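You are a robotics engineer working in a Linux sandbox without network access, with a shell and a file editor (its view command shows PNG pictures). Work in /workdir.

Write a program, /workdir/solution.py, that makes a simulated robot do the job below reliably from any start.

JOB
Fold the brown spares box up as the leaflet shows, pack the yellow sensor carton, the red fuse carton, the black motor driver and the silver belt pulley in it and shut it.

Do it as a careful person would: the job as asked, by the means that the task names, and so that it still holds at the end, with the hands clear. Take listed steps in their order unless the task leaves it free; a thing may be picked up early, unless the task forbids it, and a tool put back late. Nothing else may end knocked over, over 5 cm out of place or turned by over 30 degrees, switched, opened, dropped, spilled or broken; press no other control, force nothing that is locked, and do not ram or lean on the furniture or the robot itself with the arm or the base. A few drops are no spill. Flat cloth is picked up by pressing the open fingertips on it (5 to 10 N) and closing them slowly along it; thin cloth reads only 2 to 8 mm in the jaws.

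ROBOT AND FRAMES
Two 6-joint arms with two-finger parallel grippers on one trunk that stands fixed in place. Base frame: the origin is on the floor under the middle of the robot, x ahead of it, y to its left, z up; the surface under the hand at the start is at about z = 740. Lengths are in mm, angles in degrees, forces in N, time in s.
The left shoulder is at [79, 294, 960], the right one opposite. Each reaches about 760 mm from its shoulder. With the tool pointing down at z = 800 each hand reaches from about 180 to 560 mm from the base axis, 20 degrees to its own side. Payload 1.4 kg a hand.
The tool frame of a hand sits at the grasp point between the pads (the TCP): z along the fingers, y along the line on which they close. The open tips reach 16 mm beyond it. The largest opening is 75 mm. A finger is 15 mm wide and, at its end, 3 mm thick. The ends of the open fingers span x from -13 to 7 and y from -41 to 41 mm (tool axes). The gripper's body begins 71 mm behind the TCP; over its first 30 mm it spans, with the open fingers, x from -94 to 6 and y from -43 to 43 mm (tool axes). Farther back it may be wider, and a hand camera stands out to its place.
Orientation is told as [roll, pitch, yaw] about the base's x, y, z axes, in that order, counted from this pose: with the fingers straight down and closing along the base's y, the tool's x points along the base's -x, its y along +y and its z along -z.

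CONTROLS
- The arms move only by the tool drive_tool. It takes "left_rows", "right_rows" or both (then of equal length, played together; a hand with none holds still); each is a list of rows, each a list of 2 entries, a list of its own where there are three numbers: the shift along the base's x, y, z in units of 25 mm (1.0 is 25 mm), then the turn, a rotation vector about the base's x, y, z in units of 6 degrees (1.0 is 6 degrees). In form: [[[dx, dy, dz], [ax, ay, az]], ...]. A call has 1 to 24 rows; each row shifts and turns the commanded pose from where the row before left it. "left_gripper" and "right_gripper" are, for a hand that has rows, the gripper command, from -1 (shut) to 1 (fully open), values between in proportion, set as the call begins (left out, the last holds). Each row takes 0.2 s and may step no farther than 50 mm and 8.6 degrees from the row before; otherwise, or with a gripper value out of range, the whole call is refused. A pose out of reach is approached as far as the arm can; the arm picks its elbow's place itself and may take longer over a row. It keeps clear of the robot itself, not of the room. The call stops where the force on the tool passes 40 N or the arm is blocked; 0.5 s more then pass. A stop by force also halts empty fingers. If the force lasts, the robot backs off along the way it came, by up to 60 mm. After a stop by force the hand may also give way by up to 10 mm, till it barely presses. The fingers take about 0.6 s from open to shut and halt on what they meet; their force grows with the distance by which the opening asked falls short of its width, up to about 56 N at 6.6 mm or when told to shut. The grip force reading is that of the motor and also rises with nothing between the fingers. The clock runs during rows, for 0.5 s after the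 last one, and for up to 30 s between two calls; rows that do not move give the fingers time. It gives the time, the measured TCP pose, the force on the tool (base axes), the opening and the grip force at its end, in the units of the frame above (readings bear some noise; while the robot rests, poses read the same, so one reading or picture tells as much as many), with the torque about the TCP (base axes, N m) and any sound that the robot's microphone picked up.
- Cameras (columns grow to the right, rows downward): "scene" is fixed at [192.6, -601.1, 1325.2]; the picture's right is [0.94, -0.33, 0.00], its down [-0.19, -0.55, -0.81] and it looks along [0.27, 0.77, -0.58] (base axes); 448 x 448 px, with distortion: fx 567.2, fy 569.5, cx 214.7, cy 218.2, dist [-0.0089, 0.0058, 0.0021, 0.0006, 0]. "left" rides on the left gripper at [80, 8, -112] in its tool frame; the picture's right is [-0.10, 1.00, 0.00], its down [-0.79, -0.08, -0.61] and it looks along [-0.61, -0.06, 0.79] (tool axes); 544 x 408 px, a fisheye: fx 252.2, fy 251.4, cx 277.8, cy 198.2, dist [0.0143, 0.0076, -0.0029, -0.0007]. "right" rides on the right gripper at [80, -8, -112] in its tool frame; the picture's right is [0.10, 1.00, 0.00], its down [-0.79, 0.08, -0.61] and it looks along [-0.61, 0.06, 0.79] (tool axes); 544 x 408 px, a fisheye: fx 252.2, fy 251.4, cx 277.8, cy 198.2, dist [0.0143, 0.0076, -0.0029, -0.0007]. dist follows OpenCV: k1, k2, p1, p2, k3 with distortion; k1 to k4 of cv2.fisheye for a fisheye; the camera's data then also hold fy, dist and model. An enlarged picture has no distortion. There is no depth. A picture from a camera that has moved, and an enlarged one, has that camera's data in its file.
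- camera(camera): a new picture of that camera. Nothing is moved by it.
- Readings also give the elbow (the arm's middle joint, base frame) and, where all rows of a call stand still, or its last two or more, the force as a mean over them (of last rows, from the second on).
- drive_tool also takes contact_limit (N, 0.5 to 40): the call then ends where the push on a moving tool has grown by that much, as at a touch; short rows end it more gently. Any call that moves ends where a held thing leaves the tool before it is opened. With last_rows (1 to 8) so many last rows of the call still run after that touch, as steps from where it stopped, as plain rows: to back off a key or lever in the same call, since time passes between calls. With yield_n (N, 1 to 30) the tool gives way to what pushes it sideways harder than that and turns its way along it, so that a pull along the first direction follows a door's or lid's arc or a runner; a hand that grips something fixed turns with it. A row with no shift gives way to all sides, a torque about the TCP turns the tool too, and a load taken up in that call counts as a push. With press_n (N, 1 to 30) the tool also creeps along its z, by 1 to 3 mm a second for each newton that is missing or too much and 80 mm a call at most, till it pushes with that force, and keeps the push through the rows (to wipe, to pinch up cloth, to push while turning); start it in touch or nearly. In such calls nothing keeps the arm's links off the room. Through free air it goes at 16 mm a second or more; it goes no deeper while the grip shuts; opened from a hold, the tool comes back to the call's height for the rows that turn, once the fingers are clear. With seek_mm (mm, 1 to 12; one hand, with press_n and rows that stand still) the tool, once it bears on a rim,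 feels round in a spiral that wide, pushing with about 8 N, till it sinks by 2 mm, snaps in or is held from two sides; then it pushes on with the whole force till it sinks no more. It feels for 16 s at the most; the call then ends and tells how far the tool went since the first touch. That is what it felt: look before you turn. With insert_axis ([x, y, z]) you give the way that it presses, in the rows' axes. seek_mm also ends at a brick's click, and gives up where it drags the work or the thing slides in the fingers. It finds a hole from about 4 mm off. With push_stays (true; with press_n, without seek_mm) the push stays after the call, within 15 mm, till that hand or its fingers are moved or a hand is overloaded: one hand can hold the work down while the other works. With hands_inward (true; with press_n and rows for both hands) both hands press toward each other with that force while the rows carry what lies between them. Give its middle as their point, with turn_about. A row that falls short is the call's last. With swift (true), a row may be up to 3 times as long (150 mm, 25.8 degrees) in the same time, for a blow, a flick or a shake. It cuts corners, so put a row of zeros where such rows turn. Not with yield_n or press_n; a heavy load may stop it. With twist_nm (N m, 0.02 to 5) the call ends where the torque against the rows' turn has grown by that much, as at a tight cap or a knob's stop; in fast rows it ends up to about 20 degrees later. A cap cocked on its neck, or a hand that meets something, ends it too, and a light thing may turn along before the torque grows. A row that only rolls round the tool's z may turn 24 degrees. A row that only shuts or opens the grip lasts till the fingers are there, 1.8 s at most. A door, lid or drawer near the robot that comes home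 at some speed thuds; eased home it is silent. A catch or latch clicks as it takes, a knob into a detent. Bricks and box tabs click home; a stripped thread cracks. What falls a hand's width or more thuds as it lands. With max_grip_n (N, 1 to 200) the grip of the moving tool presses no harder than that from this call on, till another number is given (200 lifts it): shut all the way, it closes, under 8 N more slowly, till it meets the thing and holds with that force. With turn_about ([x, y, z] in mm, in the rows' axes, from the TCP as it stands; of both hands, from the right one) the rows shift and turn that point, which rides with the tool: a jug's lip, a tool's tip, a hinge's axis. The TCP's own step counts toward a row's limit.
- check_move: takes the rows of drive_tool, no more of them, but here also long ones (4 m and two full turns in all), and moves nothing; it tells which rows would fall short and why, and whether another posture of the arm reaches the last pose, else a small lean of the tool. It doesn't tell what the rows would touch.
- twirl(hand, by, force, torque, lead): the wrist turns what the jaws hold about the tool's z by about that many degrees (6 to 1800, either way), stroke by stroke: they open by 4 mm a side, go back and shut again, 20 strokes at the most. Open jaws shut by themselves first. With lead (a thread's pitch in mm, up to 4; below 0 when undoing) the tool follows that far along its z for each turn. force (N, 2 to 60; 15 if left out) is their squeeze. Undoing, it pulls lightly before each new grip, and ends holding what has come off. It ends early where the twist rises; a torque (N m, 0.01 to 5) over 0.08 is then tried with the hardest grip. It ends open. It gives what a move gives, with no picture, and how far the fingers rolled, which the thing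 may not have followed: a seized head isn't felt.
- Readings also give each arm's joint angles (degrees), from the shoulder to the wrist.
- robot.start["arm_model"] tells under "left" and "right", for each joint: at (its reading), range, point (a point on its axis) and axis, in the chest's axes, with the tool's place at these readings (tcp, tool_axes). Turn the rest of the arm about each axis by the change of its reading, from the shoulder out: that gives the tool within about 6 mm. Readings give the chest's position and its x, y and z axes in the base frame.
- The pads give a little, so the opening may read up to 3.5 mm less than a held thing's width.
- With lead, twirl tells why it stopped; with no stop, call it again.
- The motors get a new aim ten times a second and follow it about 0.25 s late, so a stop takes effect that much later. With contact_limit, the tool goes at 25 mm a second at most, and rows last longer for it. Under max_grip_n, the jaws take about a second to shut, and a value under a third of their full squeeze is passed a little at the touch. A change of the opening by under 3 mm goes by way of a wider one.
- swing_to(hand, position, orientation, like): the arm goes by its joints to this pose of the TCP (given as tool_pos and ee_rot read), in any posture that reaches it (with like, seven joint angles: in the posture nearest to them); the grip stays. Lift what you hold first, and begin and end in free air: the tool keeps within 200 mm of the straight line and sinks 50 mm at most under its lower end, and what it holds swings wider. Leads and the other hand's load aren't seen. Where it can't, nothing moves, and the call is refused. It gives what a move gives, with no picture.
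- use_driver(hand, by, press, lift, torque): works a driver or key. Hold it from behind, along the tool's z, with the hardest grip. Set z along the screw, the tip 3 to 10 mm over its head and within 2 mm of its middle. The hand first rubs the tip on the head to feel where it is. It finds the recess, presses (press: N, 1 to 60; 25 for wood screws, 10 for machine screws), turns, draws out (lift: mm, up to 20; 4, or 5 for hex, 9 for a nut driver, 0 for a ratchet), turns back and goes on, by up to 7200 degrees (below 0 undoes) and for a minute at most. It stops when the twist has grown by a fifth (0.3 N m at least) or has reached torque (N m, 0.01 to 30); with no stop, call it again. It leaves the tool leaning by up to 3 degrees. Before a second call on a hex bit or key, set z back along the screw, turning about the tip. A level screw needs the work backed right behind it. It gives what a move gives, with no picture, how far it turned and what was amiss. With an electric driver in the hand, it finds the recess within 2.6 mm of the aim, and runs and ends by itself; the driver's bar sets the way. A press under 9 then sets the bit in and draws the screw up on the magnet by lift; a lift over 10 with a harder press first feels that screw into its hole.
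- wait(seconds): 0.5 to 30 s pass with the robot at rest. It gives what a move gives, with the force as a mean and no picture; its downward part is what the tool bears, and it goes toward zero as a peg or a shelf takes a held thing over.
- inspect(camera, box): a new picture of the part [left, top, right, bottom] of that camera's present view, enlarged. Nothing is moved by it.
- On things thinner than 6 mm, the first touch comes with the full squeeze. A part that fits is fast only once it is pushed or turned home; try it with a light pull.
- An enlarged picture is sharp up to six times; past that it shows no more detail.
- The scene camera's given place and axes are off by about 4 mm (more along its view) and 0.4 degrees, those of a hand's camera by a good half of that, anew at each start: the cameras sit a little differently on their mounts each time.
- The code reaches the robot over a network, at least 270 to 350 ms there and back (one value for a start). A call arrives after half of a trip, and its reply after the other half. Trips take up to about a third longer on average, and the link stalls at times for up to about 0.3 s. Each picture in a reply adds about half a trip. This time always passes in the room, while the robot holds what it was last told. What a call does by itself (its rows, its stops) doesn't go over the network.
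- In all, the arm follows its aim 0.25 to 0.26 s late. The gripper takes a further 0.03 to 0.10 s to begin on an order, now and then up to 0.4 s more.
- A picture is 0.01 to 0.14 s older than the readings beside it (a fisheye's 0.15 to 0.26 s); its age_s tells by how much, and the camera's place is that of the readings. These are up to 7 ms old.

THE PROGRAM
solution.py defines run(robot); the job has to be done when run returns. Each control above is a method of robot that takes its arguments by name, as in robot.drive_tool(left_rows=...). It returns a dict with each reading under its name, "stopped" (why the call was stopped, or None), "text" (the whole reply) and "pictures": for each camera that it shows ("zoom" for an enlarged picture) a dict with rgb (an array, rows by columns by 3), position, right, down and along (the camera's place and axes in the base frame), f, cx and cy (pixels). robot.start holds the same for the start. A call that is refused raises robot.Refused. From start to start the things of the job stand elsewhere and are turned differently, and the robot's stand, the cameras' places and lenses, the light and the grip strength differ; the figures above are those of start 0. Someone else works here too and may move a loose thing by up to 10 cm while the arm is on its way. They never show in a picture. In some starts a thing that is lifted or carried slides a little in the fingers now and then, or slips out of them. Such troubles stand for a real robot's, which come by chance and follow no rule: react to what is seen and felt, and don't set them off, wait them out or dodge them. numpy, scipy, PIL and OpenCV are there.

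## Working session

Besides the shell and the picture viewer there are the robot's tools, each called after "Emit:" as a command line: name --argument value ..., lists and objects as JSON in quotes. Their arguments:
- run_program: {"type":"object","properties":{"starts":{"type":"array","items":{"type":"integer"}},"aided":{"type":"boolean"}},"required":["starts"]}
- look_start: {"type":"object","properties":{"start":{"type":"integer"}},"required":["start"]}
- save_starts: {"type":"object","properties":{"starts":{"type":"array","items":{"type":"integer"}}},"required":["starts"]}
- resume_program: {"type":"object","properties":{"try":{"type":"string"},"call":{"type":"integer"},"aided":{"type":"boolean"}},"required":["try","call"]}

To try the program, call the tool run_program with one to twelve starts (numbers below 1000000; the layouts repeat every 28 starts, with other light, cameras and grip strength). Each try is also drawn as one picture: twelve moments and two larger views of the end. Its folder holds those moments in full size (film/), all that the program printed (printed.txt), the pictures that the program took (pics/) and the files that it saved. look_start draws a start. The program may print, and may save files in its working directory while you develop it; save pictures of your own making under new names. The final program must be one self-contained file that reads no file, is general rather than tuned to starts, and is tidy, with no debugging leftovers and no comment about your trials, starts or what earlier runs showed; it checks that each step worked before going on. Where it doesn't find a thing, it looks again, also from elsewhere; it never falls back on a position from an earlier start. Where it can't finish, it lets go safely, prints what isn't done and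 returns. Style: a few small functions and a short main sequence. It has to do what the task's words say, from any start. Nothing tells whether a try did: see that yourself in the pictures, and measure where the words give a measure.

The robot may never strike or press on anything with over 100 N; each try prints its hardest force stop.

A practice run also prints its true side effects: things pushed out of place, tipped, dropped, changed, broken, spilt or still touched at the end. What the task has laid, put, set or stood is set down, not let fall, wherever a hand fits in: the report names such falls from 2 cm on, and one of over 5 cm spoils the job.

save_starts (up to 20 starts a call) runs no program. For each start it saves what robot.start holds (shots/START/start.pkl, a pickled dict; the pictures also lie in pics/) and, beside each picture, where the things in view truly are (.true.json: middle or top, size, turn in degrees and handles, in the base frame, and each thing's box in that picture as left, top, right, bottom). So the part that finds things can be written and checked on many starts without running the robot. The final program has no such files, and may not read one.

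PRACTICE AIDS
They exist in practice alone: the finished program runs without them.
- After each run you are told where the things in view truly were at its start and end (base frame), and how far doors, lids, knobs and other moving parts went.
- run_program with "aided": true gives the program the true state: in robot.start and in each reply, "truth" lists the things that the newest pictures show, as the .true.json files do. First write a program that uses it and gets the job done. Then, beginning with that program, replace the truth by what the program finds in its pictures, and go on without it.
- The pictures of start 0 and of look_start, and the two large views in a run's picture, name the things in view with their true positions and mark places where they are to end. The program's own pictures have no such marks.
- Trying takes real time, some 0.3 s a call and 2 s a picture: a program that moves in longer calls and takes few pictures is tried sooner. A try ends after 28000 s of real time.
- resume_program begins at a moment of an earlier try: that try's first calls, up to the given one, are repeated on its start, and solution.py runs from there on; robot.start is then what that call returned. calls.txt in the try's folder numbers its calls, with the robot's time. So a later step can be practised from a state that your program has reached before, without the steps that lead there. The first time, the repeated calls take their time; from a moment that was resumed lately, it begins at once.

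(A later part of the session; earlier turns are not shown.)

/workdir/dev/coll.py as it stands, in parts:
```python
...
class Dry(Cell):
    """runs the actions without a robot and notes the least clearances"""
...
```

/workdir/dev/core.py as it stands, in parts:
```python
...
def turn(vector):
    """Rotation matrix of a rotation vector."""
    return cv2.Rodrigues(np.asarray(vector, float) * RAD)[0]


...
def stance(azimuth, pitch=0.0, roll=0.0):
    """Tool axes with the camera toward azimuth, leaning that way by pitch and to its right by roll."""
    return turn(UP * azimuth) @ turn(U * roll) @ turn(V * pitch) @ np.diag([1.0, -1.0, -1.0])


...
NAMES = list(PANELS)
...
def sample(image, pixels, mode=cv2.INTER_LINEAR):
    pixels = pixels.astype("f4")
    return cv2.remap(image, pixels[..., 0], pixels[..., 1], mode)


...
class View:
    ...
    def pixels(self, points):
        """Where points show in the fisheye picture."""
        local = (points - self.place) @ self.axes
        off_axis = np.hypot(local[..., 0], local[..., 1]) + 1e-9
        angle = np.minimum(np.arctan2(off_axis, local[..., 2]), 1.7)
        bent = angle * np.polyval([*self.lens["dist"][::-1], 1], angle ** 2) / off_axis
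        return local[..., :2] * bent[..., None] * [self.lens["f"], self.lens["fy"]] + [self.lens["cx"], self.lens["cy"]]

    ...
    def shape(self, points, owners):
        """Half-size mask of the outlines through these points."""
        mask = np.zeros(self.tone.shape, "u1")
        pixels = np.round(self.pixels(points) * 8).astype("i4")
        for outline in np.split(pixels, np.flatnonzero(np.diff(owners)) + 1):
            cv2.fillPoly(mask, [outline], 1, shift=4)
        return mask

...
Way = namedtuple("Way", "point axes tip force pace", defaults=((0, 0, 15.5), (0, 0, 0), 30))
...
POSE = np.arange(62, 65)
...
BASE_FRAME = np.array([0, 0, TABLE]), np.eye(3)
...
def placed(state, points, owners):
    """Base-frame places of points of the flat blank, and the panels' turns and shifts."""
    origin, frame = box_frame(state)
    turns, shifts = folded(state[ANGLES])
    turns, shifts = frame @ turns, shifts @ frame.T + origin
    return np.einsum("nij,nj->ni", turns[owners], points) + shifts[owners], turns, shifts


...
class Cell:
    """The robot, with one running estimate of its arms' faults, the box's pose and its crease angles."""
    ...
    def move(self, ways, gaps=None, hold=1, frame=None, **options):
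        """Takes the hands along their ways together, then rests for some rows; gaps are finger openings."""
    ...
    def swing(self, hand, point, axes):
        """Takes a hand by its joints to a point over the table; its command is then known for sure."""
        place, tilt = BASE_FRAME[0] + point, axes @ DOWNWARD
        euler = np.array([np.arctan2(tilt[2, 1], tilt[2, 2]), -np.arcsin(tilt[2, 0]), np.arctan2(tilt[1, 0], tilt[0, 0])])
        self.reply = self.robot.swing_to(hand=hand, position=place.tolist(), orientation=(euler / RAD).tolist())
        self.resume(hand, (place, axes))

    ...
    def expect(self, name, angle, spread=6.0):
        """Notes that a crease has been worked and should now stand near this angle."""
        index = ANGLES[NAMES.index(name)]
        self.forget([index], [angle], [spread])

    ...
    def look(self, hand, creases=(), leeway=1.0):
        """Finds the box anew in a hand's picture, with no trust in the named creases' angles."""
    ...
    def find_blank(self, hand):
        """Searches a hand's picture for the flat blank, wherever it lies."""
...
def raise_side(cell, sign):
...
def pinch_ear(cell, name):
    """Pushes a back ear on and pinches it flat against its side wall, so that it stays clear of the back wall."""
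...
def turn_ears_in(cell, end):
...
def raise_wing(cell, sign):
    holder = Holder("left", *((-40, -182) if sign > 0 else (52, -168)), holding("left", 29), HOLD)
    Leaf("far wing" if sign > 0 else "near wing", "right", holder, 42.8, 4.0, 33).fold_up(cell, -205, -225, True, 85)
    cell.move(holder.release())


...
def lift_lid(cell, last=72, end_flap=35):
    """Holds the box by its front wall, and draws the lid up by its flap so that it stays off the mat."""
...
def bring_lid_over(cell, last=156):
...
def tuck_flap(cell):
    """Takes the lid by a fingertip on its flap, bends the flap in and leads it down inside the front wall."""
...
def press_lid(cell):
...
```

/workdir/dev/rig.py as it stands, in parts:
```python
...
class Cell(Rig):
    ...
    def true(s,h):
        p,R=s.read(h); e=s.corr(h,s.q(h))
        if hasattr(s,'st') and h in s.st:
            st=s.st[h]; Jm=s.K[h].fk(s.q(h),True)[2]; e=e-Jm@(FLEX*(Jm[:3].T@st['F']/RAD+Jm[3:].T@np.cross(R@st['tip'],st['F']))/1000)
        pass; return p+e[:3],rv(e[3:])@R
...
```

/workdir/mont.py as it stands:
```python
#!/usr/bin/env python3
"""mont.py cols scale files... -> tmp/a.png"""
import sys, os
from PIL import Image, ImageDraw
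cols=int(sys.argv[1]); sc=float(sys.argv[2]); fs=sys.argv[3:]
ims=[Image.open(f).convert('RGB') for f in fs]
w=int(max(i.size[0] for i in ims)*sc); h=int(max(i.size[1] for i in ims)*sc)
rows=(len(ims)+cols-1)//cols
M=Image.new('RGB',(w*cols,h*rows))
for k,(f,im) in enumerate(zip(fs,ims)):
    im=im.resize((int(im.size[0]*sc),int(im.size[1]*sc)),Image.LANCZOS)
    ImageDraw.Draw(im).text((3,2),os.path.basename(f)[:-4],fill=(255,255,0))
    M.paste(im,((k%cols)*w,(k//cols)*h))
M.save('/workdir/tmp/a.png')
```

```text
truly, at the end (base frame, mm): brown spares box middle [415.0, 0.0, 741.0], turned 169.0 degrees; yellow sensor carton middle [631.0, -34.0, 750.0], turned 14.0 degrees; brown spares box inside top [414.0, -2.0, 743.0], turned 169.0 degrees; red fuse carton middle [623.0, 75.0, 750.0], turned 43.0 degrees; black motor driver middle [603.0, -148.0, 749.0], turned -166.0 degrees; silver belt pulley middle [553.0, -315.0, 750.0], turned -90.0 degrees; brown spares box back wall middle [395.0, -100.0, 741.0], turned to -0.0 degrees (shut 90.0, open 0.0); brown spares box inner wall middle [446.0, 156.0, 741.0], turned to -0.0 degrees (shut 90.0, open 0.0); brown spares box lid middle [376.0, -196.0, 741.0], turned to 0.0 degrees (shut 90.0, open 0.0); brown spares box left back ear middle [502.0, -121.0, 741.0], turned to 0.0 degrees (shut 90.0, open 0.0); brown spares box wall top middle [440.0, 129.0, 741.0], turned to -0.0 degrees (shut 90.0, open 0.0); brown spares box left lid wing middle [473.0, -218.0, 741.0], turned to 0.0 degrees (shut 90.0, open 0.0); brown spares box front wall middle [434.0, 100.0, 741.0], turned to -0.0 degrees (shut 90.0, open 0.0); brown spares box right front ear middle [327.0, 122.0, 741.0], turned to -0.0 degrees (shut 90.0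, open 0.0); brown spares box right back ear middle [288.0, -79.0, 741.0], turned to 0.0 degrees (shut 90.0, open 0.0); brown spares box right lid wing middle [278.0, -180.0, 741.0], turned to 0.0 degrees (shut 90.0, open 0.0)
truly, parts that move: brown spares box right front ear turns from 90 (shut) to 0 (open) degrees: -0 at the start, -0 to -0 on the way, -0 at the end; brown spares box right side turns from 90 (shut) to 0 (open) degrees: -0 at the start, -0 to -0 on the way, -0 at the end; brown spares box right lid wing turns from 90 (shut) to 0 (open) degrees: 0 at the start, 0 to 0 on the way, 0 at the end; brown spares box front wall turns from 90 (shut) to 0 (open) degrees: -0 at the start, -0 to -0 on the way, -0 at the end; brown spares box wall top turns from 90 (shut) to 0 (open) degrees: -0 at the start, -0 to -0 on the way, -0 at the end; brown spares box inner wall turns from 90 (shut) to 0 (open) degrees: -0 at the start, -0 to -0 on the way, -0 at the end; brown spares box lid turns from 90 (shut) to 0 (open) degrees: 0 at the start, 0 to 0 on the way, 0 at the end; brown spares box right back ear turns from 90 (shut) to 0 (open) degrees: 0 at the start, 0 to 0 on the way, 0 at the end

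start 34: the program ran to its end; ended at 9 s after 7 calls; force stops 0; side effects: none; picture: runs/080_start34/film.png
truly, at the start (base frame, mm): brown spares box middle [303.0, -52.0, 741.0], turned 165.0 degrees; yellow sensor carton middle [493.0, 223.0, 750.0], turned -103.0 degrees; brown spares box inside top [303.0, -54.0, 743.0], turned 165.0 degrees; red fuse carton middle [535.0, 74.0, 750.0], turned 16.0 degrees; black motor driver middle [527.0, -67.0, 749.0], turned 125.0 degrees; silver belt pulley middle [494.0, -179.0, 750.0], turned 97.0 degrees; brown spares box inner wall middle [346.0, 102.0, 741.0], turned to -0.0 degrees (shut 90.0, open 0.0); brown spares box wall top middle [338.0, 74.0, 741.0], turned to -0.0 degrees (shut 90.0, open 0.0); brown spares box front wall middle [330.0, 46.0, 741.0], turned to -0.0 degrees (shut 90.0, open 0.0); brown spares box back wall middle [276.0, -151.0, 741.0], turned to -0.0 degrees (shut 90.0, open 0.0); brown spares box right front ear middle [225.0, 76.0, 741.0], turned to -0.0 degrees (shut 90.0, open 0.0); brown spares box left front ear middle [436.0, 18.0, 741.0], turned to -0.0 degrees (shut 90.0, open 0.0); brown spares box lid middle [250.0, -244.0, 741.0], turned to 0.0 degrees (shut 90.0, open 0.0); brown spares box left back ear middle [382.0, -179.0, 741.0], turned to 0.0 degrees (shut 90.0, open 0.0); brown spares box left lid wing middle [345.0, -274.0, 741.0], turned to 0.0 degrees (shut 90.0, open 0.0); brown spares box right back ear middle [170.0, -121.0, 741.0], turned to 0.0 degrees (shut 90.0, open 0.0)
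truly, at the end (base frame, mm): brown spares box middle [303.0, -52.0, 741.0], turned 165.0 degrees; yellow sensor carton middle [493.0, 223.0, 750.0], turned -103.0 degrees; brown spares box inside top [303.0, -54.0, 743.0], turned 165.0 degrees; red fuse carton middle [535.0, 74.0, 750.0], turned 16.0 degrees; black motor driver middle [527.0, -67.0, 749.0], turned 125.0 degrees; silver belt pulley middle [494.0, -179.0, 750.0], turned 97.0 degrees; brown spares box left back ear middle [382.0, -179.0, 741.0], turned to 0.0 degrees (shut 90.0, open 0.0); brown spares box left side middle [409.0, -81.0, 741.0], turned to -0.0 degrees (shut 90.0, open 0.0); brown spares box inner wall middle [346.0, 102.0, 741.0], turned to -0.0 degrees (shut 90.0, open 0.0); brown spares box back wall middle [276.0, -151.0, 741.0], turned to -0.0 degrees (shut 90.0, open 0.0); brown spares box left lid wing middle [345.0, -274.0, 741.0], turned to 0.0 degrees (shut 90.0, open 0.0); brown spares box left front ear middle [436.0, 18.0, 741.0], turned to -0.0 degrees (shut 90.0, open 0.0); brown spares box wall top middle [338.0, 74.0, 741.0], turned to -0.0 degrees (shut 90.0, open 0.0); brown spares box lid middle [250.0, -244.0, 741.0], turned to 0.0 degrees (shut 90.0, open 0.0); brown spares box front wall middle [330.0, 46.0, 741.0], turned to -0.0 degrees (shut 90.0, open 0.0); brown spares box right back ear middle [170.0, -121.0, 741.0], turned to 0.0 degrees (shut 90.0, open 0.0)
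truly, parts that move: brown spares box inner wall turns from 90 (shut) to 0 (open) degrees: -0 at the start, -0 to -0 on the way, -0 at the end; brown spares box wall top turns from 90 (shut) to 0 (open) degrees: -0 at the start, -0 to -0 on the way, -0 at the end; brown spares box front wall turns from 90 (shut) to 0 (open) degrees: -0 at the start, -0 to -0 on the way, -0 at the end; brown spares box back wall turns from 90 (shut) to 0 (open) degrees: -0 at the start, -0 to -0 on the way, -0 at the end; brown spares box right front ear turns from 90 (shut) to 0 (open) degrees: -0 at the start, -0 to -0 on the way, -0 at the end; brown spares box left front ear turns from 90 (shut) to 0 (open) degrees: -0 at the start, -0 to -0 on the way, -0 at the end; brown spares box lid turns from 90 (shut) to 0 (open) degrees: 0 at the start, 0 to 0 on the way, 0 at the end; brown spares box left back ear turns from 90 (shut) to 0 (open) degrees: 0 at the start, 0 to 0 on the way, 0 at the end

start 35: the program ran to its end; ended at 8 s after 7 calls; force stops 0; side effects: none; picture: runs/080_start35/film.png
truly, at the start (base frame, mm): brown spares box middle [272.0, 97.0, 741.0], turned -154.0 degrees; yellow sensor carton middle [525.0, 206.0, 750.0], turned 90.0 degrees; brown spares box inside top [273.0, 96.0, 743.0], turned -154.0 degrees; red fuse carton middle [516.0, -243.0, 750.0], turned -143.0 degrees; black motor driver middle [501.0, 15.0, 749.0], turned 132.0 degrees; silver belt pulley middle [518.0, -130.0, 750.0], turned 120.0 degrees; brown spares box lid flap middle [398.0, -166.0, 741.0], turned to 0.0 degrees (shut 90.0, open 0.0); brown spares box lid middle [358.0, -83.0, 741.0], turned to 0.0 degrees (shut 90.0, open 0.0); brown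 spares box right lid wing middle [270.0, -128.0, 741.0], turned to 0.0 degrees (shut 90.0, open 0.0); brown spares box front wall middle [227.0, 189.0, 741.0], turned to -0.0 degrees (shut 90.0, open 0.0); brown spares box left front ear middle [326.0, 237.0, 741.0], turned to -0.0 degrees (shut 90.0, open 0.0); brown spares box left side middle [371.0, 145.0, 741.0], turned to -0.0 degrees (shut 90.0, open 0.0); brown spares box wall top middle [215.0, 215.0, 741.0], turned to -0.0 degrees (shut 90.0, open 0.0); brown spares box left lid wing middle [449.0, -43.0, 741.0], turned to 0.0 degrees (shut 90.0, open 0.0); brown spares box inner wall middle [203.0, 241.0, 741.0], turned to -0.0 degrees (shut 90.0, open 0.0); brown spares box back wall middle [316.0, 5.0, 741.0], turned to -0.0 degrees (shut 90.0, open 0.0)
truly, at the end (base frame, mm): brown spares box middle [272.0, 97.0, 741.0], turned -154.0 degrees; yellow sensor carton middle [525.0, 206.0, 750.0], turned 90.0 degrees; brown spares box inside top [273.0, 96.0, 743.0], turned -154.0 degrees; red fuse carton middle [516.0, -243.0, 750.0], turned -143.0 degrees; black motor driver middle [501.0, 15.0, 749.0], turned 132.0 degrees; silver belt pulley middle [518.0, -130.0, 750.0], turned 120.0 degrees; brown spares box lid flap middle [398.0, -166.0, 741.0], turned to 0.0 degrees (shut 90.0, open 0.0); brown spares box lid middle [358.0, -83.0, 741.0], turned to 0.0 degrees (shut 90.0, open 0.0); brown spares box left lid wing middle [449.0, -43.0, 741.0], turned to 0.0 degrees (shut 90.0, open 0.0); brown spares box left side middle [371.0, 145.0, 741.0], turned to -0.0 degrees (shut 90.0, open 0.0); brown spares box left front ear middle [326.0, 237.0, 741.0], turned to -0.0 degrees (shut 90.0, open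 0.0); brown spares box right lid wing middle [270.0, -128.0, 741.0], turned to 0.0 degrees (shut 90.0, open 0.0); brown spares box left back ear middle [415.0, 53.0, 741.0], turned to 0.0 degrees (shut 90.0, open 0.0); brown spares box back wall middle [316.0, 5.0, 741.0], turned to -0.0 degrees (shut 90.0, open 0.0); brown spares box front wall middle [227.0, 189.0, 741.0], turned to -0.0 degrees (shut 90.0, open 0.0); brown spares box wall top middle [215.0, 215.0, 741.0], turned to -0.0 degrees (shut 90.0, open 0.0)
truly, parts that move: brown spares box lid flap turns from 90 (shut) to 0 (open) degrees: 0 at the start, 0 to 0 on the way, 0 at the end; brown spares box lid turns from 90 (shut) to 0 (open) degrees: 0 at the start, 0 to 0 on the way, 0 at the end; brown spares box right lid wing turns from 90 (shut) to 0 (open) degrees: 0 at the start, 0 to 0 on the way, 0 at the end; brown spares box front wall turns from 90 (shut) to 0 (open) degrees: -0 at the start, -0 to -0 on the way, -0 at the end; brown spares box left front ear turns from 90 (shut) to 0 (open) degrees: -0 at the start, -0 to -0 on the way, -0 at the end; brown spares box left side turns from 90 (shut) to 0 (open) degrees: -0 at the start, -0 to -0 on the way, -0 at the end; brown spares box wall top turns from 90 (shut) to 0 (open) degrees: -0 at the start, -0 to -0 on the way, -0 at the end; brown spares box left lid wing turns from 90 (shut) to 0 (open) degrees: 0 at the start, 0 to 0 on the way, 0 at the end

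start 39: the program ran to its end; ended at 9 s after 7 calls; force stops 0; side effects: none; picture: runs/080_start39/film.png
truly, at the start (base frame, mm): brown spares box middle [253.0, 208.0, 741.0], turned -127.0 degrees; yellow sensor carton middle [332.0, 390.0, 750.0], turned -52.0 degrees; brown spares box inside top [254.0, 207.0, 743.0], turned -127.0 degrees; red fuse carton middle [440.0, 315.0, 750.0], turned -149.0 degrees; black motor driver middle [533.0, 214.0, 749.0], turned 132.0 degrees; silver belt pulley middle [583.0, 93.0, 750.0], turned -177.0 degrees; brown spares box right back ear middle [267.0, 59.0, 741.0], turned to 0.0 degrees (shut 90.0, open 0.0); brown spares box right lid wing middle [353.0, 7.0, 741.0], turned to 0.0 degrees (shut 90.0, open 0.0); brown spares box right side middle [186.0, 121.0, 741.0], turned to -0.0 degrees (shut 90.0, open 0.0); brown spares box back wall middle [334.0, 146.0, 741.0], turned to -0.0 degrees (shut 90.0, open 0.0); brown spares box left front ear middle [238.0, 358.0, 741.0], turned to -0.0 degrees (shut 90.0, open 0.0); brown spares box lid middle [411.0, 87.0, 741.0], turned to 0.0 degrees (shut 90.0, open 0.0); brown spares box left side middle [320.0, 295.0, 741.0], turned to -0.0 degrees (shut 90.0, open 0.0); brown spares box front wall middle [172.0, 271.0, 741.0], turned to -0.0 degrees (shut 90.0, open 0.0); brown spares box wall top middle [149.0, 288.0, 741.0], turned to -0.0 degrees (shut 90.0, open 0.0); brown spares box inner wall middle [126.0, 305.0, 741.0], turned to -0.0 degrees (shut 90.0, open 0.0)
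truly, at the end (base frame, mm): brown spares box middle [253.0, 208.0, 741.0], turned -127.0 degrees; yellow sensor carton middle [332.0, 390.0, 750.0], turned -52.0 degrees; red fuse carton middle [440.0, 315.0, 750.0], turned -149.0 degrees; black motor driver middle [533.0, 214.0, 749.0], turned 132.0 degrees; silver belt pulley middle [583.0, 93.0, 750.0], turned -177.0 degrees; brown spares box left back ear middle [400.0, 233.0, 741.0], turned to 0.0 degrees (shut 90.0, open 0.0); brown spares box left lid wing middle [474.0, 164.0, 741.0], turned to 0.0 degrees (shut 90.0, open 0.0); yellow plug middle [491.0, -203.0, 746.0], turned -45.0 degrees; brown spares box back wall middle [334.0, 146.0, 741.0], turned to -0.0 degrees (shut 90.0, open 0.0); brown spares box left side middle [320.0, 295.0, 741.0], turned to -0.0 degrees (shut 90.0, open 0.0); brown spares box lid middle [411.0, 87.0, 741.0], turned to 0.0 degrees (shut 90.0, open 0.0); yellow plug middle [519.0, -232.0, 746.0], turned -45.0 degrees; brown spares box right lid wing middle [353.0, 7.0, 741.0], turned to 0.0 degrees (shut 90.0, open 0.0); yellow plug middle [547.0, -260.0, 746.0], turned -45.0 degrees; brown spares box lid flap middle [484.0, 31.0, 741.0], turned to 0.0 degrees (shut 90.0, open 0.0); yellow lead middle [602.0, -93.0, 743.0]
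truly, parts that move: brown spares box right back ear turns from 90 (shut) to 0 (open) degrees: 0 at the start, 0 to 0 on the way, 0 at the end; brown spares box right lid wing turns from 90 (shut) to 0 (open) degrees: 0 at the start, 0 to 0 on the way, 0 at the end; brown spares box right side turns from 90 (shut) to 0 (open) degrees: -0 at the start, -0 to -0 on the way, -0 at the end; brown spares box back wall turns from 90 (shut) to 0 (open) degrees: -0 at the start, -0 to -0 on the way, -0 at the end; brown spares box left front ear turns from 90 (shut) to 0 (open) degrees: -0 at the start, -0 to -0 on the way, -0 at the end; brown spares box lid turns from 90 (shut) to 0 (open) degrees: 0 at the start, 0 to 0 on the way, 0 at the end; brown spares box left side turns from 90 (shut) to 0 (open) degrees: -0 at the start, -0 to -0 on the way, -0 at the end; brown spares box front wall turns from 90 (shut) to 0 (open) degrees: -0 at the start, -0 to -0 on the way, -0 at the end

start 40: the program ran to its end; ended at 8 s after 7 calls; force stops 0; side effects: none; picture: runs/080_start40/film.png
truly, at the start (base frame, mm): brown spares box middle [324.0, 17.0, 741.0], turned 146.0 degrees; yellow sensor carton middle [512.0, 217.0, 750.0], turned -22.0 degrees; brown spares box inside top [323.0, 16.0, 743.0], turned 146.0 degrees; red fuse carton middle [534.0, -28.0, 750.0], turned -83.0 degrees; black motor driver middle [511.0, -107.0, 749.0], turned 36.0 degrees; silver belt pulley middle [425.0, -218.0, 750.0], turned -117.0 degrees; brown spares box right front ear middle [291.0, 163.0, 741.0], turned to -0.0 degrees (shut 90.0, open 0.0); brown spares box front wall middle [381.0, 102.0, 741.0], turned to -0.0 degrees (shut 90.0, open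 0.0); brown spares box right side middle [233.0, 79.0, 741.0], turned to -0.0 degrees (shut 90.0, open 0.0); brown spares box wall top middle [398.0, 125.0, 741.0], turned to -0.0 degrees (shut 90.0, open 0.0); brown spares box inner wall middle [414.0, 149.0, 741.0], turned to -0.0 degrees (shut 90.0, open 0.0); brown spares box left back ear middle [357.0, -129.0, 741.0], turned to 0.0 degrees (shut 90.0, open 0.0); brown spares box left lid wing middle [292.0, -206.0, 741.0], turned to 0.0 degrees (shut 90.0, open 0.0); brown spares box back wall middle [266.0, -68.0, 741.0], turned to -0.0 degrees (shut 90.0, open 0.0); brown spares box lid middle [212.0, -148.0, 741.0], turned to 0.0 degrees (shut 90.0, open 0.0); brown spares box left front ear middle [472.0, 40.0, 741.0], turned to -0.0 degrees (shut 90.0, open 0.0)
truly, at the end (base frame, mm): brown spares box middle [324.0, 17.0, 741.0], turned 146.0 degrees; yellow sensor carton middle [512.0, 217.0, 750.0], turned -22.0 degrees; brown spares box inside top [323.0, 16.0, 743.0], turned 146.0 degrees; red fuse carton middle [534.0, -28.0, 750.0], turned -83.0 degrees; black motor driver middle [511.0, -107.0, 749.0], turned 36.0 degrees; silver belt pulley middle [425.0, -218.0, 750.0], turned -117.0 degrees; brown spares box inner wall middle [414.0, 149.0, 741.0], turned to -0.0 degrees (shut 90.0, open 0.0); brown spares box left back ear middle [357.0, -129.0, 741.0], turned to 0.0 degrees (shut 90.0, open 0.0); brown spares box left side middle [414.0, -45.0, 741.0], turned to -0.0 degrees (shut 90.0, open 0.0); brown spares box wall top middle [398.0, 125.0, 741.0], turned to -0.0 degrees (shut 90.0, open 0.0); brown spares box front wall middle [381.0, 102.0, 741.0], turned to -0.0 degrees (shut 90.0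, open 0.0); brown spares box right front ear middle [291.0, 163.0, 741.0], turned to -0.0 degrees (shut 90.0, open 0.0); brown spares box left lid wing middle [292.0, -206.0, 741.0], turned to 0.0 degrees (shut 90.0, open 0.0); brown spares box back wall middle [266.0, -68.0, 741.0], turned to -0.0 degrees (shut 90.0, open 0.0); brown spares box left front ear middle [472.0, 40.0, 741.0], turned to -0.0 degrees (shut 90.0, open 0.0); brown spares box lid middle [212.0, -148.0, 741.0], turned to 0.0 degrees (shut 90.0, open 0.0)
truly, parts that move: brown spares box right front ear turns from 90 (shut) to 0 (open) degrees: -0 at the start, -0 to -0 on the way, -0 at the end; brown spares box front wall turns from 90 (shut) to 0 (open) degrees: -0 at the start, -0 to -0 on the way, -0 at the end; brown spares box right side turns from 90 (shut) to 0 (open) degrees: -0 at the start, -0 to -0 on the way, -0 at the end; brown spares box wall top turns from 90 (shut) to 0 (open) degrees: -0 at the start, -0 to -0 on the way, -0 at the end; brown spares box inner wall turns from 90 (shut) to 0 (open) degrees: -0 at the start, -0 to -0 on the way, -0 at the end; brown spares box left back ear turns from 90 (shut) to 0 (open) degrees: 0 at the start, 0 to 0 on the way, 0 at the end; brown spares box left lid wing turns from 90 (shut) to 0 (open) degrees: 0 at the start, 0 to 0 on the way, 0 at the end; brown spares box back wall turns from 90 (shut) to 0 (open) degrees: -0 at the start, -0 to -0 on the way, -0 at the end

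start 41: the program ran to its end; ended at 9 s after 7 calls; force stops 0; side effects: none; picture: runs/080_start41/film.png
truly, at the start (base frame, mm): brown spares box middle [269.0, 139.0, 741.0], turned -179.0 degrees; yellow sensor carton middle [388.0, 397.0, 750.0], turned -24.0 degrees; brown spares box inside top [269.0, 138.0, 743.0], turned -179.0 degrees; red fuse carton middle [529.0, 251.0, 750.0], turned 48.0 degrees; black motor driver middle [501.0, 38.0, 749.0], turned 144.0 degrees; silver belt pulley middle [530.0, -85.0, 750.0], turned 28.0 degrees; yellow lead middle [360.0, -412.0, 743.0]; yellow lead middle [360.0, -372.0, 743.0]; brown spares box inner wall middle [266.0, 299.0, 741.0], turned to -0.0 degrees (shut 90.0, open 0.0); brown spares box wall top middle [267.0, 270.0, 741.0], turned to -0.0 degrees (shut 90.0, open 0.0); yellow lead middle [360.0, -332.0, 743.0]; brown spares box front wall middle [267.0, 242.0, 741.0], turned to -0.0 degrees (shut 90.0, open 0.0); brown spares box left front ear middle [377.0, 244.0, 741.0], turned to -0.0 degrees (shut 90.0, open 0.0); yellow plug middle [517.0, -411.0, 746.0], turned -90.0 degrees; yellow lead middle [360.0, -292.0, 743.0]; yellow plug middle [517.0, -371.0, 746.0], turned -90.0 degrees
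truly, at the end (base frame, mm): brown spares box middle [269.0, 139.0, 741.0], turned -179.0 degrees; yellow sensor carton middle [388.0, 397.0, 750.0], turned -24.0 degrees; brown spares box inside top [269.0, 138.0, 743.0], turned -179.0 degrees; red fuse carton middle [529.0, 251.0, 750.0], turned 48.0 degrees; black motor driver middle [501.0, 38.0, 749.0], turned 144.0 degrees; silver belt pulley middle [530.0, -85.0, 750.0], turned 28.0 degrees; brown spares box left front ear middle [377.0, 244.0, 741.0], turned to -0.0 degrees (shut 90.0, open 0.0); brown spares box left side middle [379.0, 141.0, 741.0], turned to -0.0 degrees (shut 90.0, open 0.0); brown spares box left lid wing middle [372.0, -61.0, 741.0], turned to 0.0 degrees (shut 90.0, open 0.0); brown spares box lid flap middle [274.0, -152.0, 741.0], turned to 0.0 degrees (shut 90.0, open 0.0); yellow plug middle [517.0, -291.0, 746.0], turned -90.0 degrees; brown spares box front wall middle [267.0, 242.0, 741.0], turned to -0.0 degrees (shut 90.0, open 0.0); yellow lead middle [360.0, -292.0, 743.0]; brown spares box wall top middle [267.0, 270.0, 741.0], turned to -0.0 degrees (shut 90.0, open 0.0); brown spares box inner wall middle [266.0, 299.0, 741.0], turned to -0.0 degrees (shut 90.0, open 0.0); brown spares box lid middle [273.0, -60.0, 741.0], turned to 0.0 degrees (shut 90.0, open 0.0)
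truly, parts that move: brown spares box inner wall turns from 90 (shut) to 0 (open) degrees: -0 at the start, -0 to -0 on the way, -0 at the end; brown spares box wall top turns from 90 (shut) to 0 (open) degrees: -0 at the start, -0 to -0 on the way, -0 at the end; brown spares box front wall turns from 90 (shut) to 0 (open) degrees: -0 at the start, -0 to -0 on the way, -0 at the end; brown spares box left front ear turns from 90 (shut) to 0 (open) degrees: -0 at the start, -0 to -0 on the way, -0 at the end; brown spares box left side turns from 90 (shut) to 0 (open) degrees: -0 at the start, -0 to -0 on the way, -0 at the end; brown spares box right front ear turns from 90 (shut) to 0 (open) degrees: -0 at the start, -0 to -0 on the way, -0 at the end; brown spares box back wall turns from 90 (shut) to 0 (open) degrees: -0 at the start, -0 to -0 on the way, -0 at the end; brown spares box lid flap turns from 90 (shut) to 0 (open) degrees: 0 at the start, 0 to 0 on the way, 0 at the end
```

```bash
cd /workdir && cat > dev/off.py <<'EOF'
import sys,pickle,glob,json; sys.path.insert(0,'/workdir/dev')
import numpy as np, cv2
from core import *
np.set_printoptions(precision=1,suppress=True,linewidth=200)
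class Play:
    def __init__(s,log): s.start=log[0]; s.it=iter(log[1:])
    def __getattr__(s,k): return lambda **kw: next(s.it)
STARTS=[28,29,30,31,32,33,34,35,39,40,41]
def truth(n):
    seen={}
    for f in glob.glob(f'/workdir/shots/{n%28}/pics/*.true.json'):
        for x in json.load(open(f))['things']: seen[x['name']]=x
    return seen
def survey_of(n):
    c=Cell(Play(pickle.load(open(f'/workdir/runs/080_start{n}/rec.pkl','rb'))))
    c.swing('left',(320,190,170),stance(170)); c.swing('right',(320,-130,170),stance(190)); vs=[c.find_blank('left'),c.look('right')]
    c.move({'left':[Way((440,220,140),stance(180,25))],'right':[Way((440,-140,140),stance(180,25))]},hold=2,frame=BASE_FRAME)
    vs+=[c.look('left'),c.look('right')]
    return c,vs
EOF
cat > tmp/s1.py <<'EOF'
import sys; sys.path.insert(0,'dev')
from off import *
out={}
for n in STARTS:
    c,vs=survey_of(n); c.robot=None; out[n]=c,vs; t=truth(n)['brown spares box']
    print(n,[v.agreeing for v in vs],c.state[POSE]-[*t['centre'][:2],t['yaw']%360-180])
pickle.dump(out,open('tmp/survey.pkl','wb'))
for k,n in enumerate((32,39)):
    for j,v in enumerate(out[n][1]): cv2.imwrite(f'tmp/v{k}{j}.png',v.lens['rgb'][...,::-1])
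EOF
python3 tmp/s1.py && ./mont.py 4 0.8 tmp/v0?.png tmp/v1?.png
```

```text
28 [230, 303, 129, 126] [ 3.4 -1.1  1.7]
29 [303, 273, 161, 170] [-7.1 -4.4  1. ]
30 [219, 242, 111, 132] [6.4 1.4 0.8]
31 [251, 205, 131, 108] [-3.4 -2.5  0.6]
32 [276, 265, 95, 107] [-3.9 -3.6  0.8]
33 [300, 299, 159, 207] [13.6 -8.   0.2]
34 [243, 239, 96, 108] [ 6.7  0.2 -0.2]
35 [232, 268, 110, 121] [-3.1 -5.4  1.6]
39 [222, 205, 154, 127] [10.9 -3.2  0.4]
40 [257, 232, 103, 101] [11.2  6.7 -1. ]
41 [232, 234, 98, 87] [-7.  -2.6  0.4]
```

View /workdir/tmp/a.png

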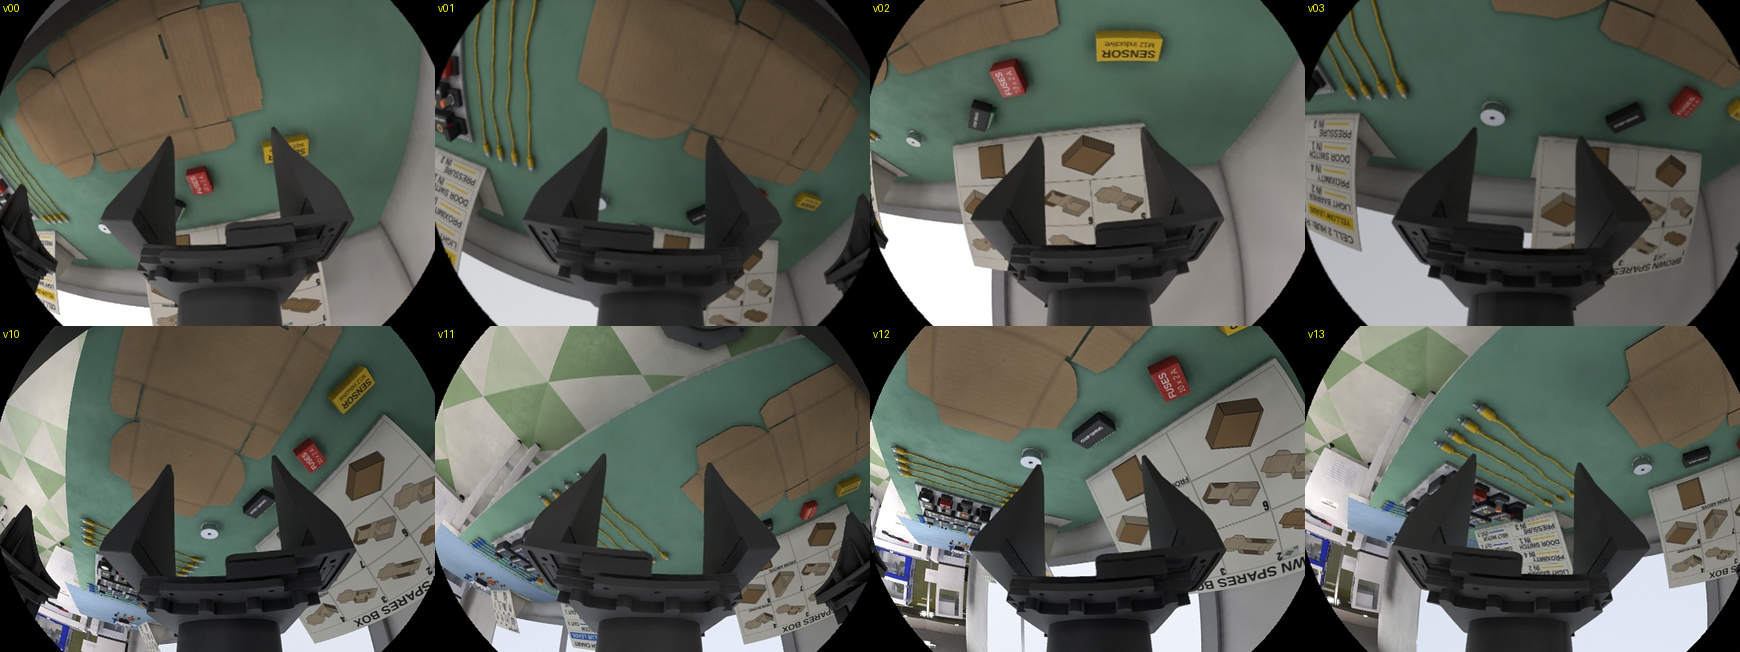

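```bash
cd /workdir && cat > tmp/s2.py <<'EOF'
import sys; sys.path.insert(0,'dev')
from off import *
S=pickle.load(open('tmp/survey.pkl','rb'))
G=np.stack(np.meshgrid(np.arange(760,100,-4.),np.arange(620,-500,-4.),[740.],indexing='ij'),-1)[:,:,0]
for n,(c,vs) in S.items():
    free=np.zeros(G.shape[:2],bool); 
    for v in vs: free|=sample(v.mat.astype('u1'),v.pixels(G),cv2.INTER_NEAREST)>0
    im=np.zeros(G.shape,'u1'); im[free]=(90,140,60)
    def px(p): return np.round(np.stack([(620-p[...,1])/4,(760-p[...,0])/4],-1)).astype('i4')
    for pose,col in ((c.state[POSE],(60,110,160)),((388,62,0),(255,255,255))):
        st=c.state.copy(); st[POSE]=pose
        for p in px(placed(st,RIM[0],RIM[2])[0]): cv2.circle(im,tuple(p),0,col)
    for k,t in truth(n).items():
        if k.split()[-1] in('carton','driver','pulley'):
            cv2.polylines(im,[px(np.array(t['centre'])+(np.array([[1,1,0],[1,-1,0],[-1,-1,0],[-1,1,0]])*t['size']/2)@turn(UP*t['yaw']).T)],True,(0,0,255))
    for x in range(200,760,100): cv2.line(im,(0,(760-x)//4),(6,(760-x)//4),(255,255,255))
    cv2.imwrite(f'tmp/m{n}.png',im)
EOF
python3 tmp/s2.py && ./mont.py 4 1.5 tmp/m[234]?.png
```

```text
(no output)
```

View /workdir/tmp/a.png

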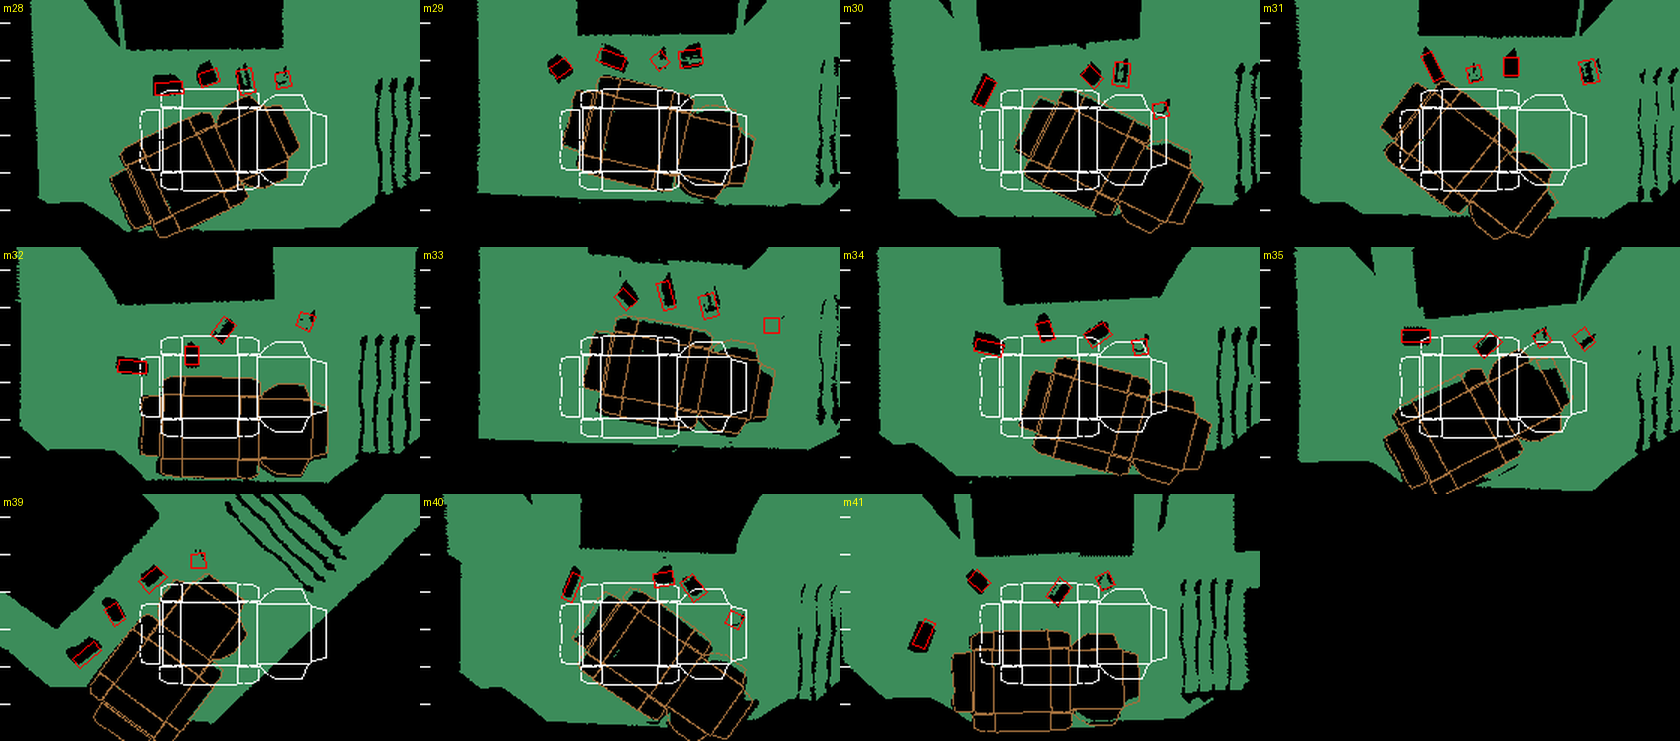

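```bash
cd /workdir && cat > tmp/grid.py <<'EOF'
import sys,os; sys.path.insert(0,'dev'); os.environ['OMP_NUM_THREADS']='1'
from coll import *
def ears(end):
    def f(c):
        for n in('far side','near side'): c.expect(n,92)
        turn_ears_in(c,end)
        if end=='back':
            for n in('far back ear','near back ear'): pinch_ear(c,n)
    return f
def lid(c):
    for n in NAMES:
        if n not in('floor','back wall','lid'): c.expect(n,90)
    lift_lid(c); c.expect('back wall',28); c.expect('lid',3); c.expect('flap',60); bring_lid_over(c); c.expect('back wall',90); c.expect('lid',64); tuck_flap(c); press_lid(c)
STEPS={'far':lambda c:raise_side(c,1),'near':lambda c:raise_side(c,-1),'fear':ears('front'),'bear':ears('back'),'front':raise_front,'nwing':lambda c:raise_wing(c,-1),'fwing':lambda c:raise_wing(c,1),'flap':raise_flap,'lid':lid}
out={}
for k in list(STEPS)[int(sys.argv[1])::2]:
  for yaw in (-20,0,20):
    for x in (365,390,415):
        for y in (-20,30,80,130,180,230):
            c=Dry((x,y,yaw))
            try: STEPS[k](c); N=np.array(c.notes); r=N[:,:3].min(0)
            except Trouble as e: r=None
            out[k,yaw,x,y]=r
  pickle.dump(out,open(f'tmp/grid{sys.argv[1]}.pkl','wb'))
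EOF
(OMP_NUM_THREADS=1 python3 tmp/grid.py 0 > tmp/g0.log 2>&1 &) ; (OMP_NUM_THREADS=1 python3 tmp/grid.py 1 > tmp/g1.log 2>&1 &); cat > tmp/s3.py <<'EOF'
import sys; sys.path.insert(0,'dev')
from off import *
S=pickle.load(open('tmp/survey.pkl','rb'))
rows=[]
for n,(c,vs) in S.items():
    row=[]; T=truth(n); tb=T['brown spares box']; off=np.r_[c.state[POSE][:2]-tb['centre'][:2],0]
    for k in ('yellow sensor carton','red fuse carton','black motor driver','silver belt pulley'):
        p=np.array(T[k]['centre'])+off
        v=min(vs[2:],key=lambda v:np.linalg.norm(v.place-p)); q=v.pixels(p)
        row.append(cv2.resize(cv2.getRectSubPix(v.lens['rgb'],(96,80),tuple(map(float,q))),None,fx=1.5,fy=1.5))
    rows.append(np.vstack(row))
cv2.imwrite('tmp/a.png',np.hstack(rows)[...,::-1])
EOF
python3 tmp/s3.py
```

```text
(no output)
```

View /workdir/tmp/a.png

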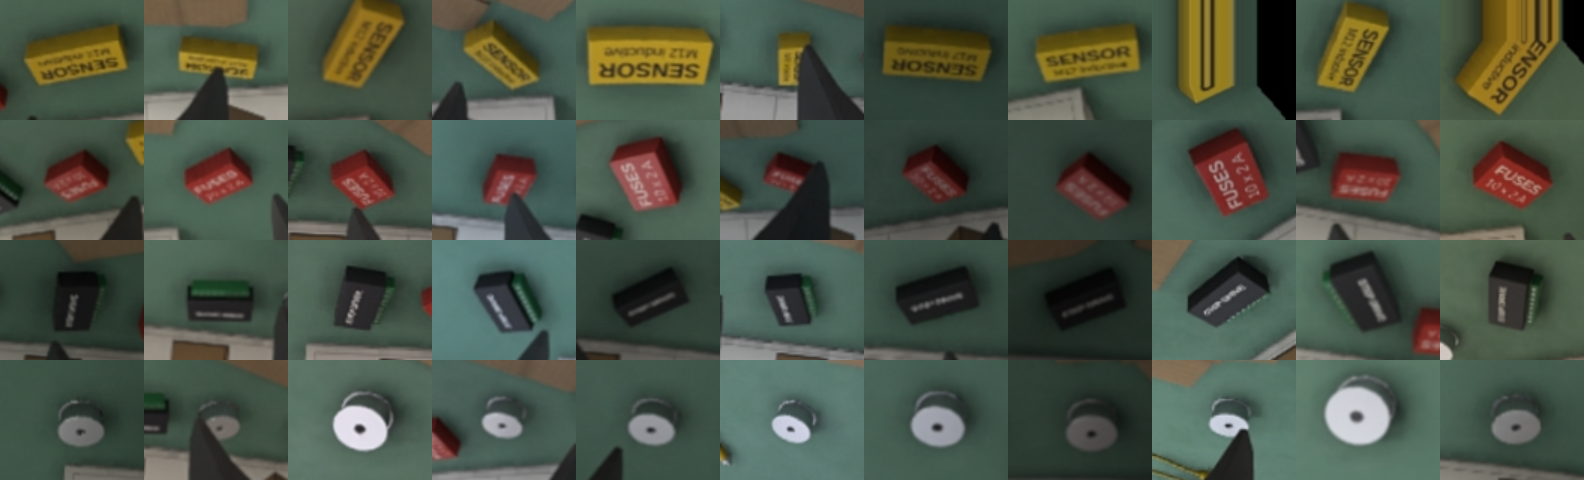

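```bash
cd /workdir && while pgrep -f tmp/grid.py >/dev/null; do sleep 5; done; cat tmp/g?.log | tail -5; python3 - <<'EOF'
import pickle
o={**pickle.load(open('tmp/grid0.pkl','rb')),**pickle.load(open('tmp/grid1.pkl','rb'))}
print('per step: yaw -20 | 0 | 20 ; in each x=365,390,415 ; chars y=-20..230; # ok, c clearance<12, p plate<5, j joint<4, . unreachable')
for k in 'far near fear bear front nwing fwing flap lid'.split():
    def ch(r): return '.' if r is None else 'c' if r[0]<12 else 'p' if r[1]<5 else 'j' if r[2]<4 else '#'
    print('%-6s'%k,' | '.join(' '.join(''.join(ch(o[k,yaw,x,y]) for y in (-20,30,80,130,180,230)) for x in (365,390,415)) for yaw in (-20,0,20)))
EOF
```

```text
per step: yaw -20 | 0 | 20 ; in each x=365,390,415 ; chars y=-20..230; # ok, c clearance<12, p plate<5, j joint<4, . unreachable
far    .pp### ..#### ...... | ###### ###### .##### | ###### ###### #####j
near   ppppcc ####cc ####c. | pppppp ###### ###### | pppppp ###### #####.
fear   ##.... #..... #..... | ####.. ####.. ####.. | pppppp #####. #####.
bear   pppp.. pp#... ###... | ####.. ###... ###... | ###... ##.... ......
front  ###### ###### ###### | ###### #####. #####. | cppp.. ###j.. ###...
nwing  ..pppp ..pppp .ppppp | ###ppp .##### .##### | .##### .##### .#####
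fwing  pppppp ###### ###### | ###### ###### #####. | ...... ...... ......
flap   pppppc pppppp ###### | ###### ###### ###### | ####cc ####cc .###cc
lid    p..... p..... #..... | ##.... ##.... ##.... | ..#... ...... ......
```

```bash
cd /workdir && cat > tmp/s4.py <<'EOF'
import sys; sys.path.insert(0,'dev')
from off import *
S=pickle.load(open('tmp/survey.pkl','rb'))
D={}
for n,(c,vs) in S.items():
    T=truth(n); tb=T['brown spares box']; off=np.r_[c.state[POSE][:2]-tb['centre'][:2],0]
    for k in ('yellow sensor carton','red fuse carton','black motor driver','silver belt pulley'):
        p=np.array(T[k]['centre'])+off+[0,0,9]
        v=min(vs[2:],key=lambda v:np.linalg.norm(v.place-p))
        g=np.stack(np.meshgrid(np.linspace(-.3,.3,9),np.linspace(-.25,.25,9),[0.]),-1)[:,:,0]*T[k]['size']@turn(UP*T[k]['yaw']).T+p
        q=v.pixels(g); h=sample(v.hue,q).reshape(-1,2); b=sample(v.rgb[...,1],q).ravel()
        D.setdefault(k,[]).append('(%.2f %.2f|%.1f)'%(*np.median(h,0),np.median(b)/np.median(v.rgb[...,1][v.mat])))
for k,v in D.items(): print(k,*v)
print([int(np.median(vs[2].rgb[...,1][vs[2].mat])) for c,vs in S.values()])
EOF
python3 tmp/s4.py
```

```text
yellow sensor carton (0.18 -1.10|1.1) (0.17 -0.94|1.1) (0.18 -0.96|1.0) (0.18 -0.99|1.1) (0.17 -1.11|1.2) (0.18 -1.09|1.0) (0.19 -1.03|1.1) (0.19 -1.21|1.2) (0.00 0.00|0.0) (-0.04 -0.58|0.9) (0.18 -1.01|0.9)
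red fuse carton (0.59 -0.06|0.8) (0.73 -0.07|0.7) (0.60 -0.08|0.7) (0.67 -0.08|0.6) (0.44 -0.01|1.0) (0.56 -0.09|0.7) (0.68 -0.07|0.7) (0.51 -0.02|1.0) (0.74 -0.07|0.5) (0.64 -0.09|0.6) (0.73 -0.08|0.7)
black motor driver (0.01 0.01|0.3) (0.01 0.01|0.3) (-0.00 0.02|0.4) (0.01 0.01|0.5) (0.01 -0.01|0.4) (0.01 0.02|0.4) (0.02 -0.01|0.4) (0.02 0.00|0.3) (-0.01 0.03|0.5) (0.01 0.01|0.4) (-0.00 0.04|0.6)
silver belt pulley (0.00 0.01|1.4) (0.02 -0.04|0.9) (-0.03 0.04|2.1) (0.01 -0.02|1.7) (-0.01 0.04|1.8) (-0.00 0.01|1.8) (-0.00 0.05|1.8) (0.02 0.00|1.3) (-0.02 0.03|1.8) (-0.02 0.03|1.8) (0.01 0.00|1.2)
[91, 104, 91, 96, 105, 83, 66, 92, 113, 94, 100]
```

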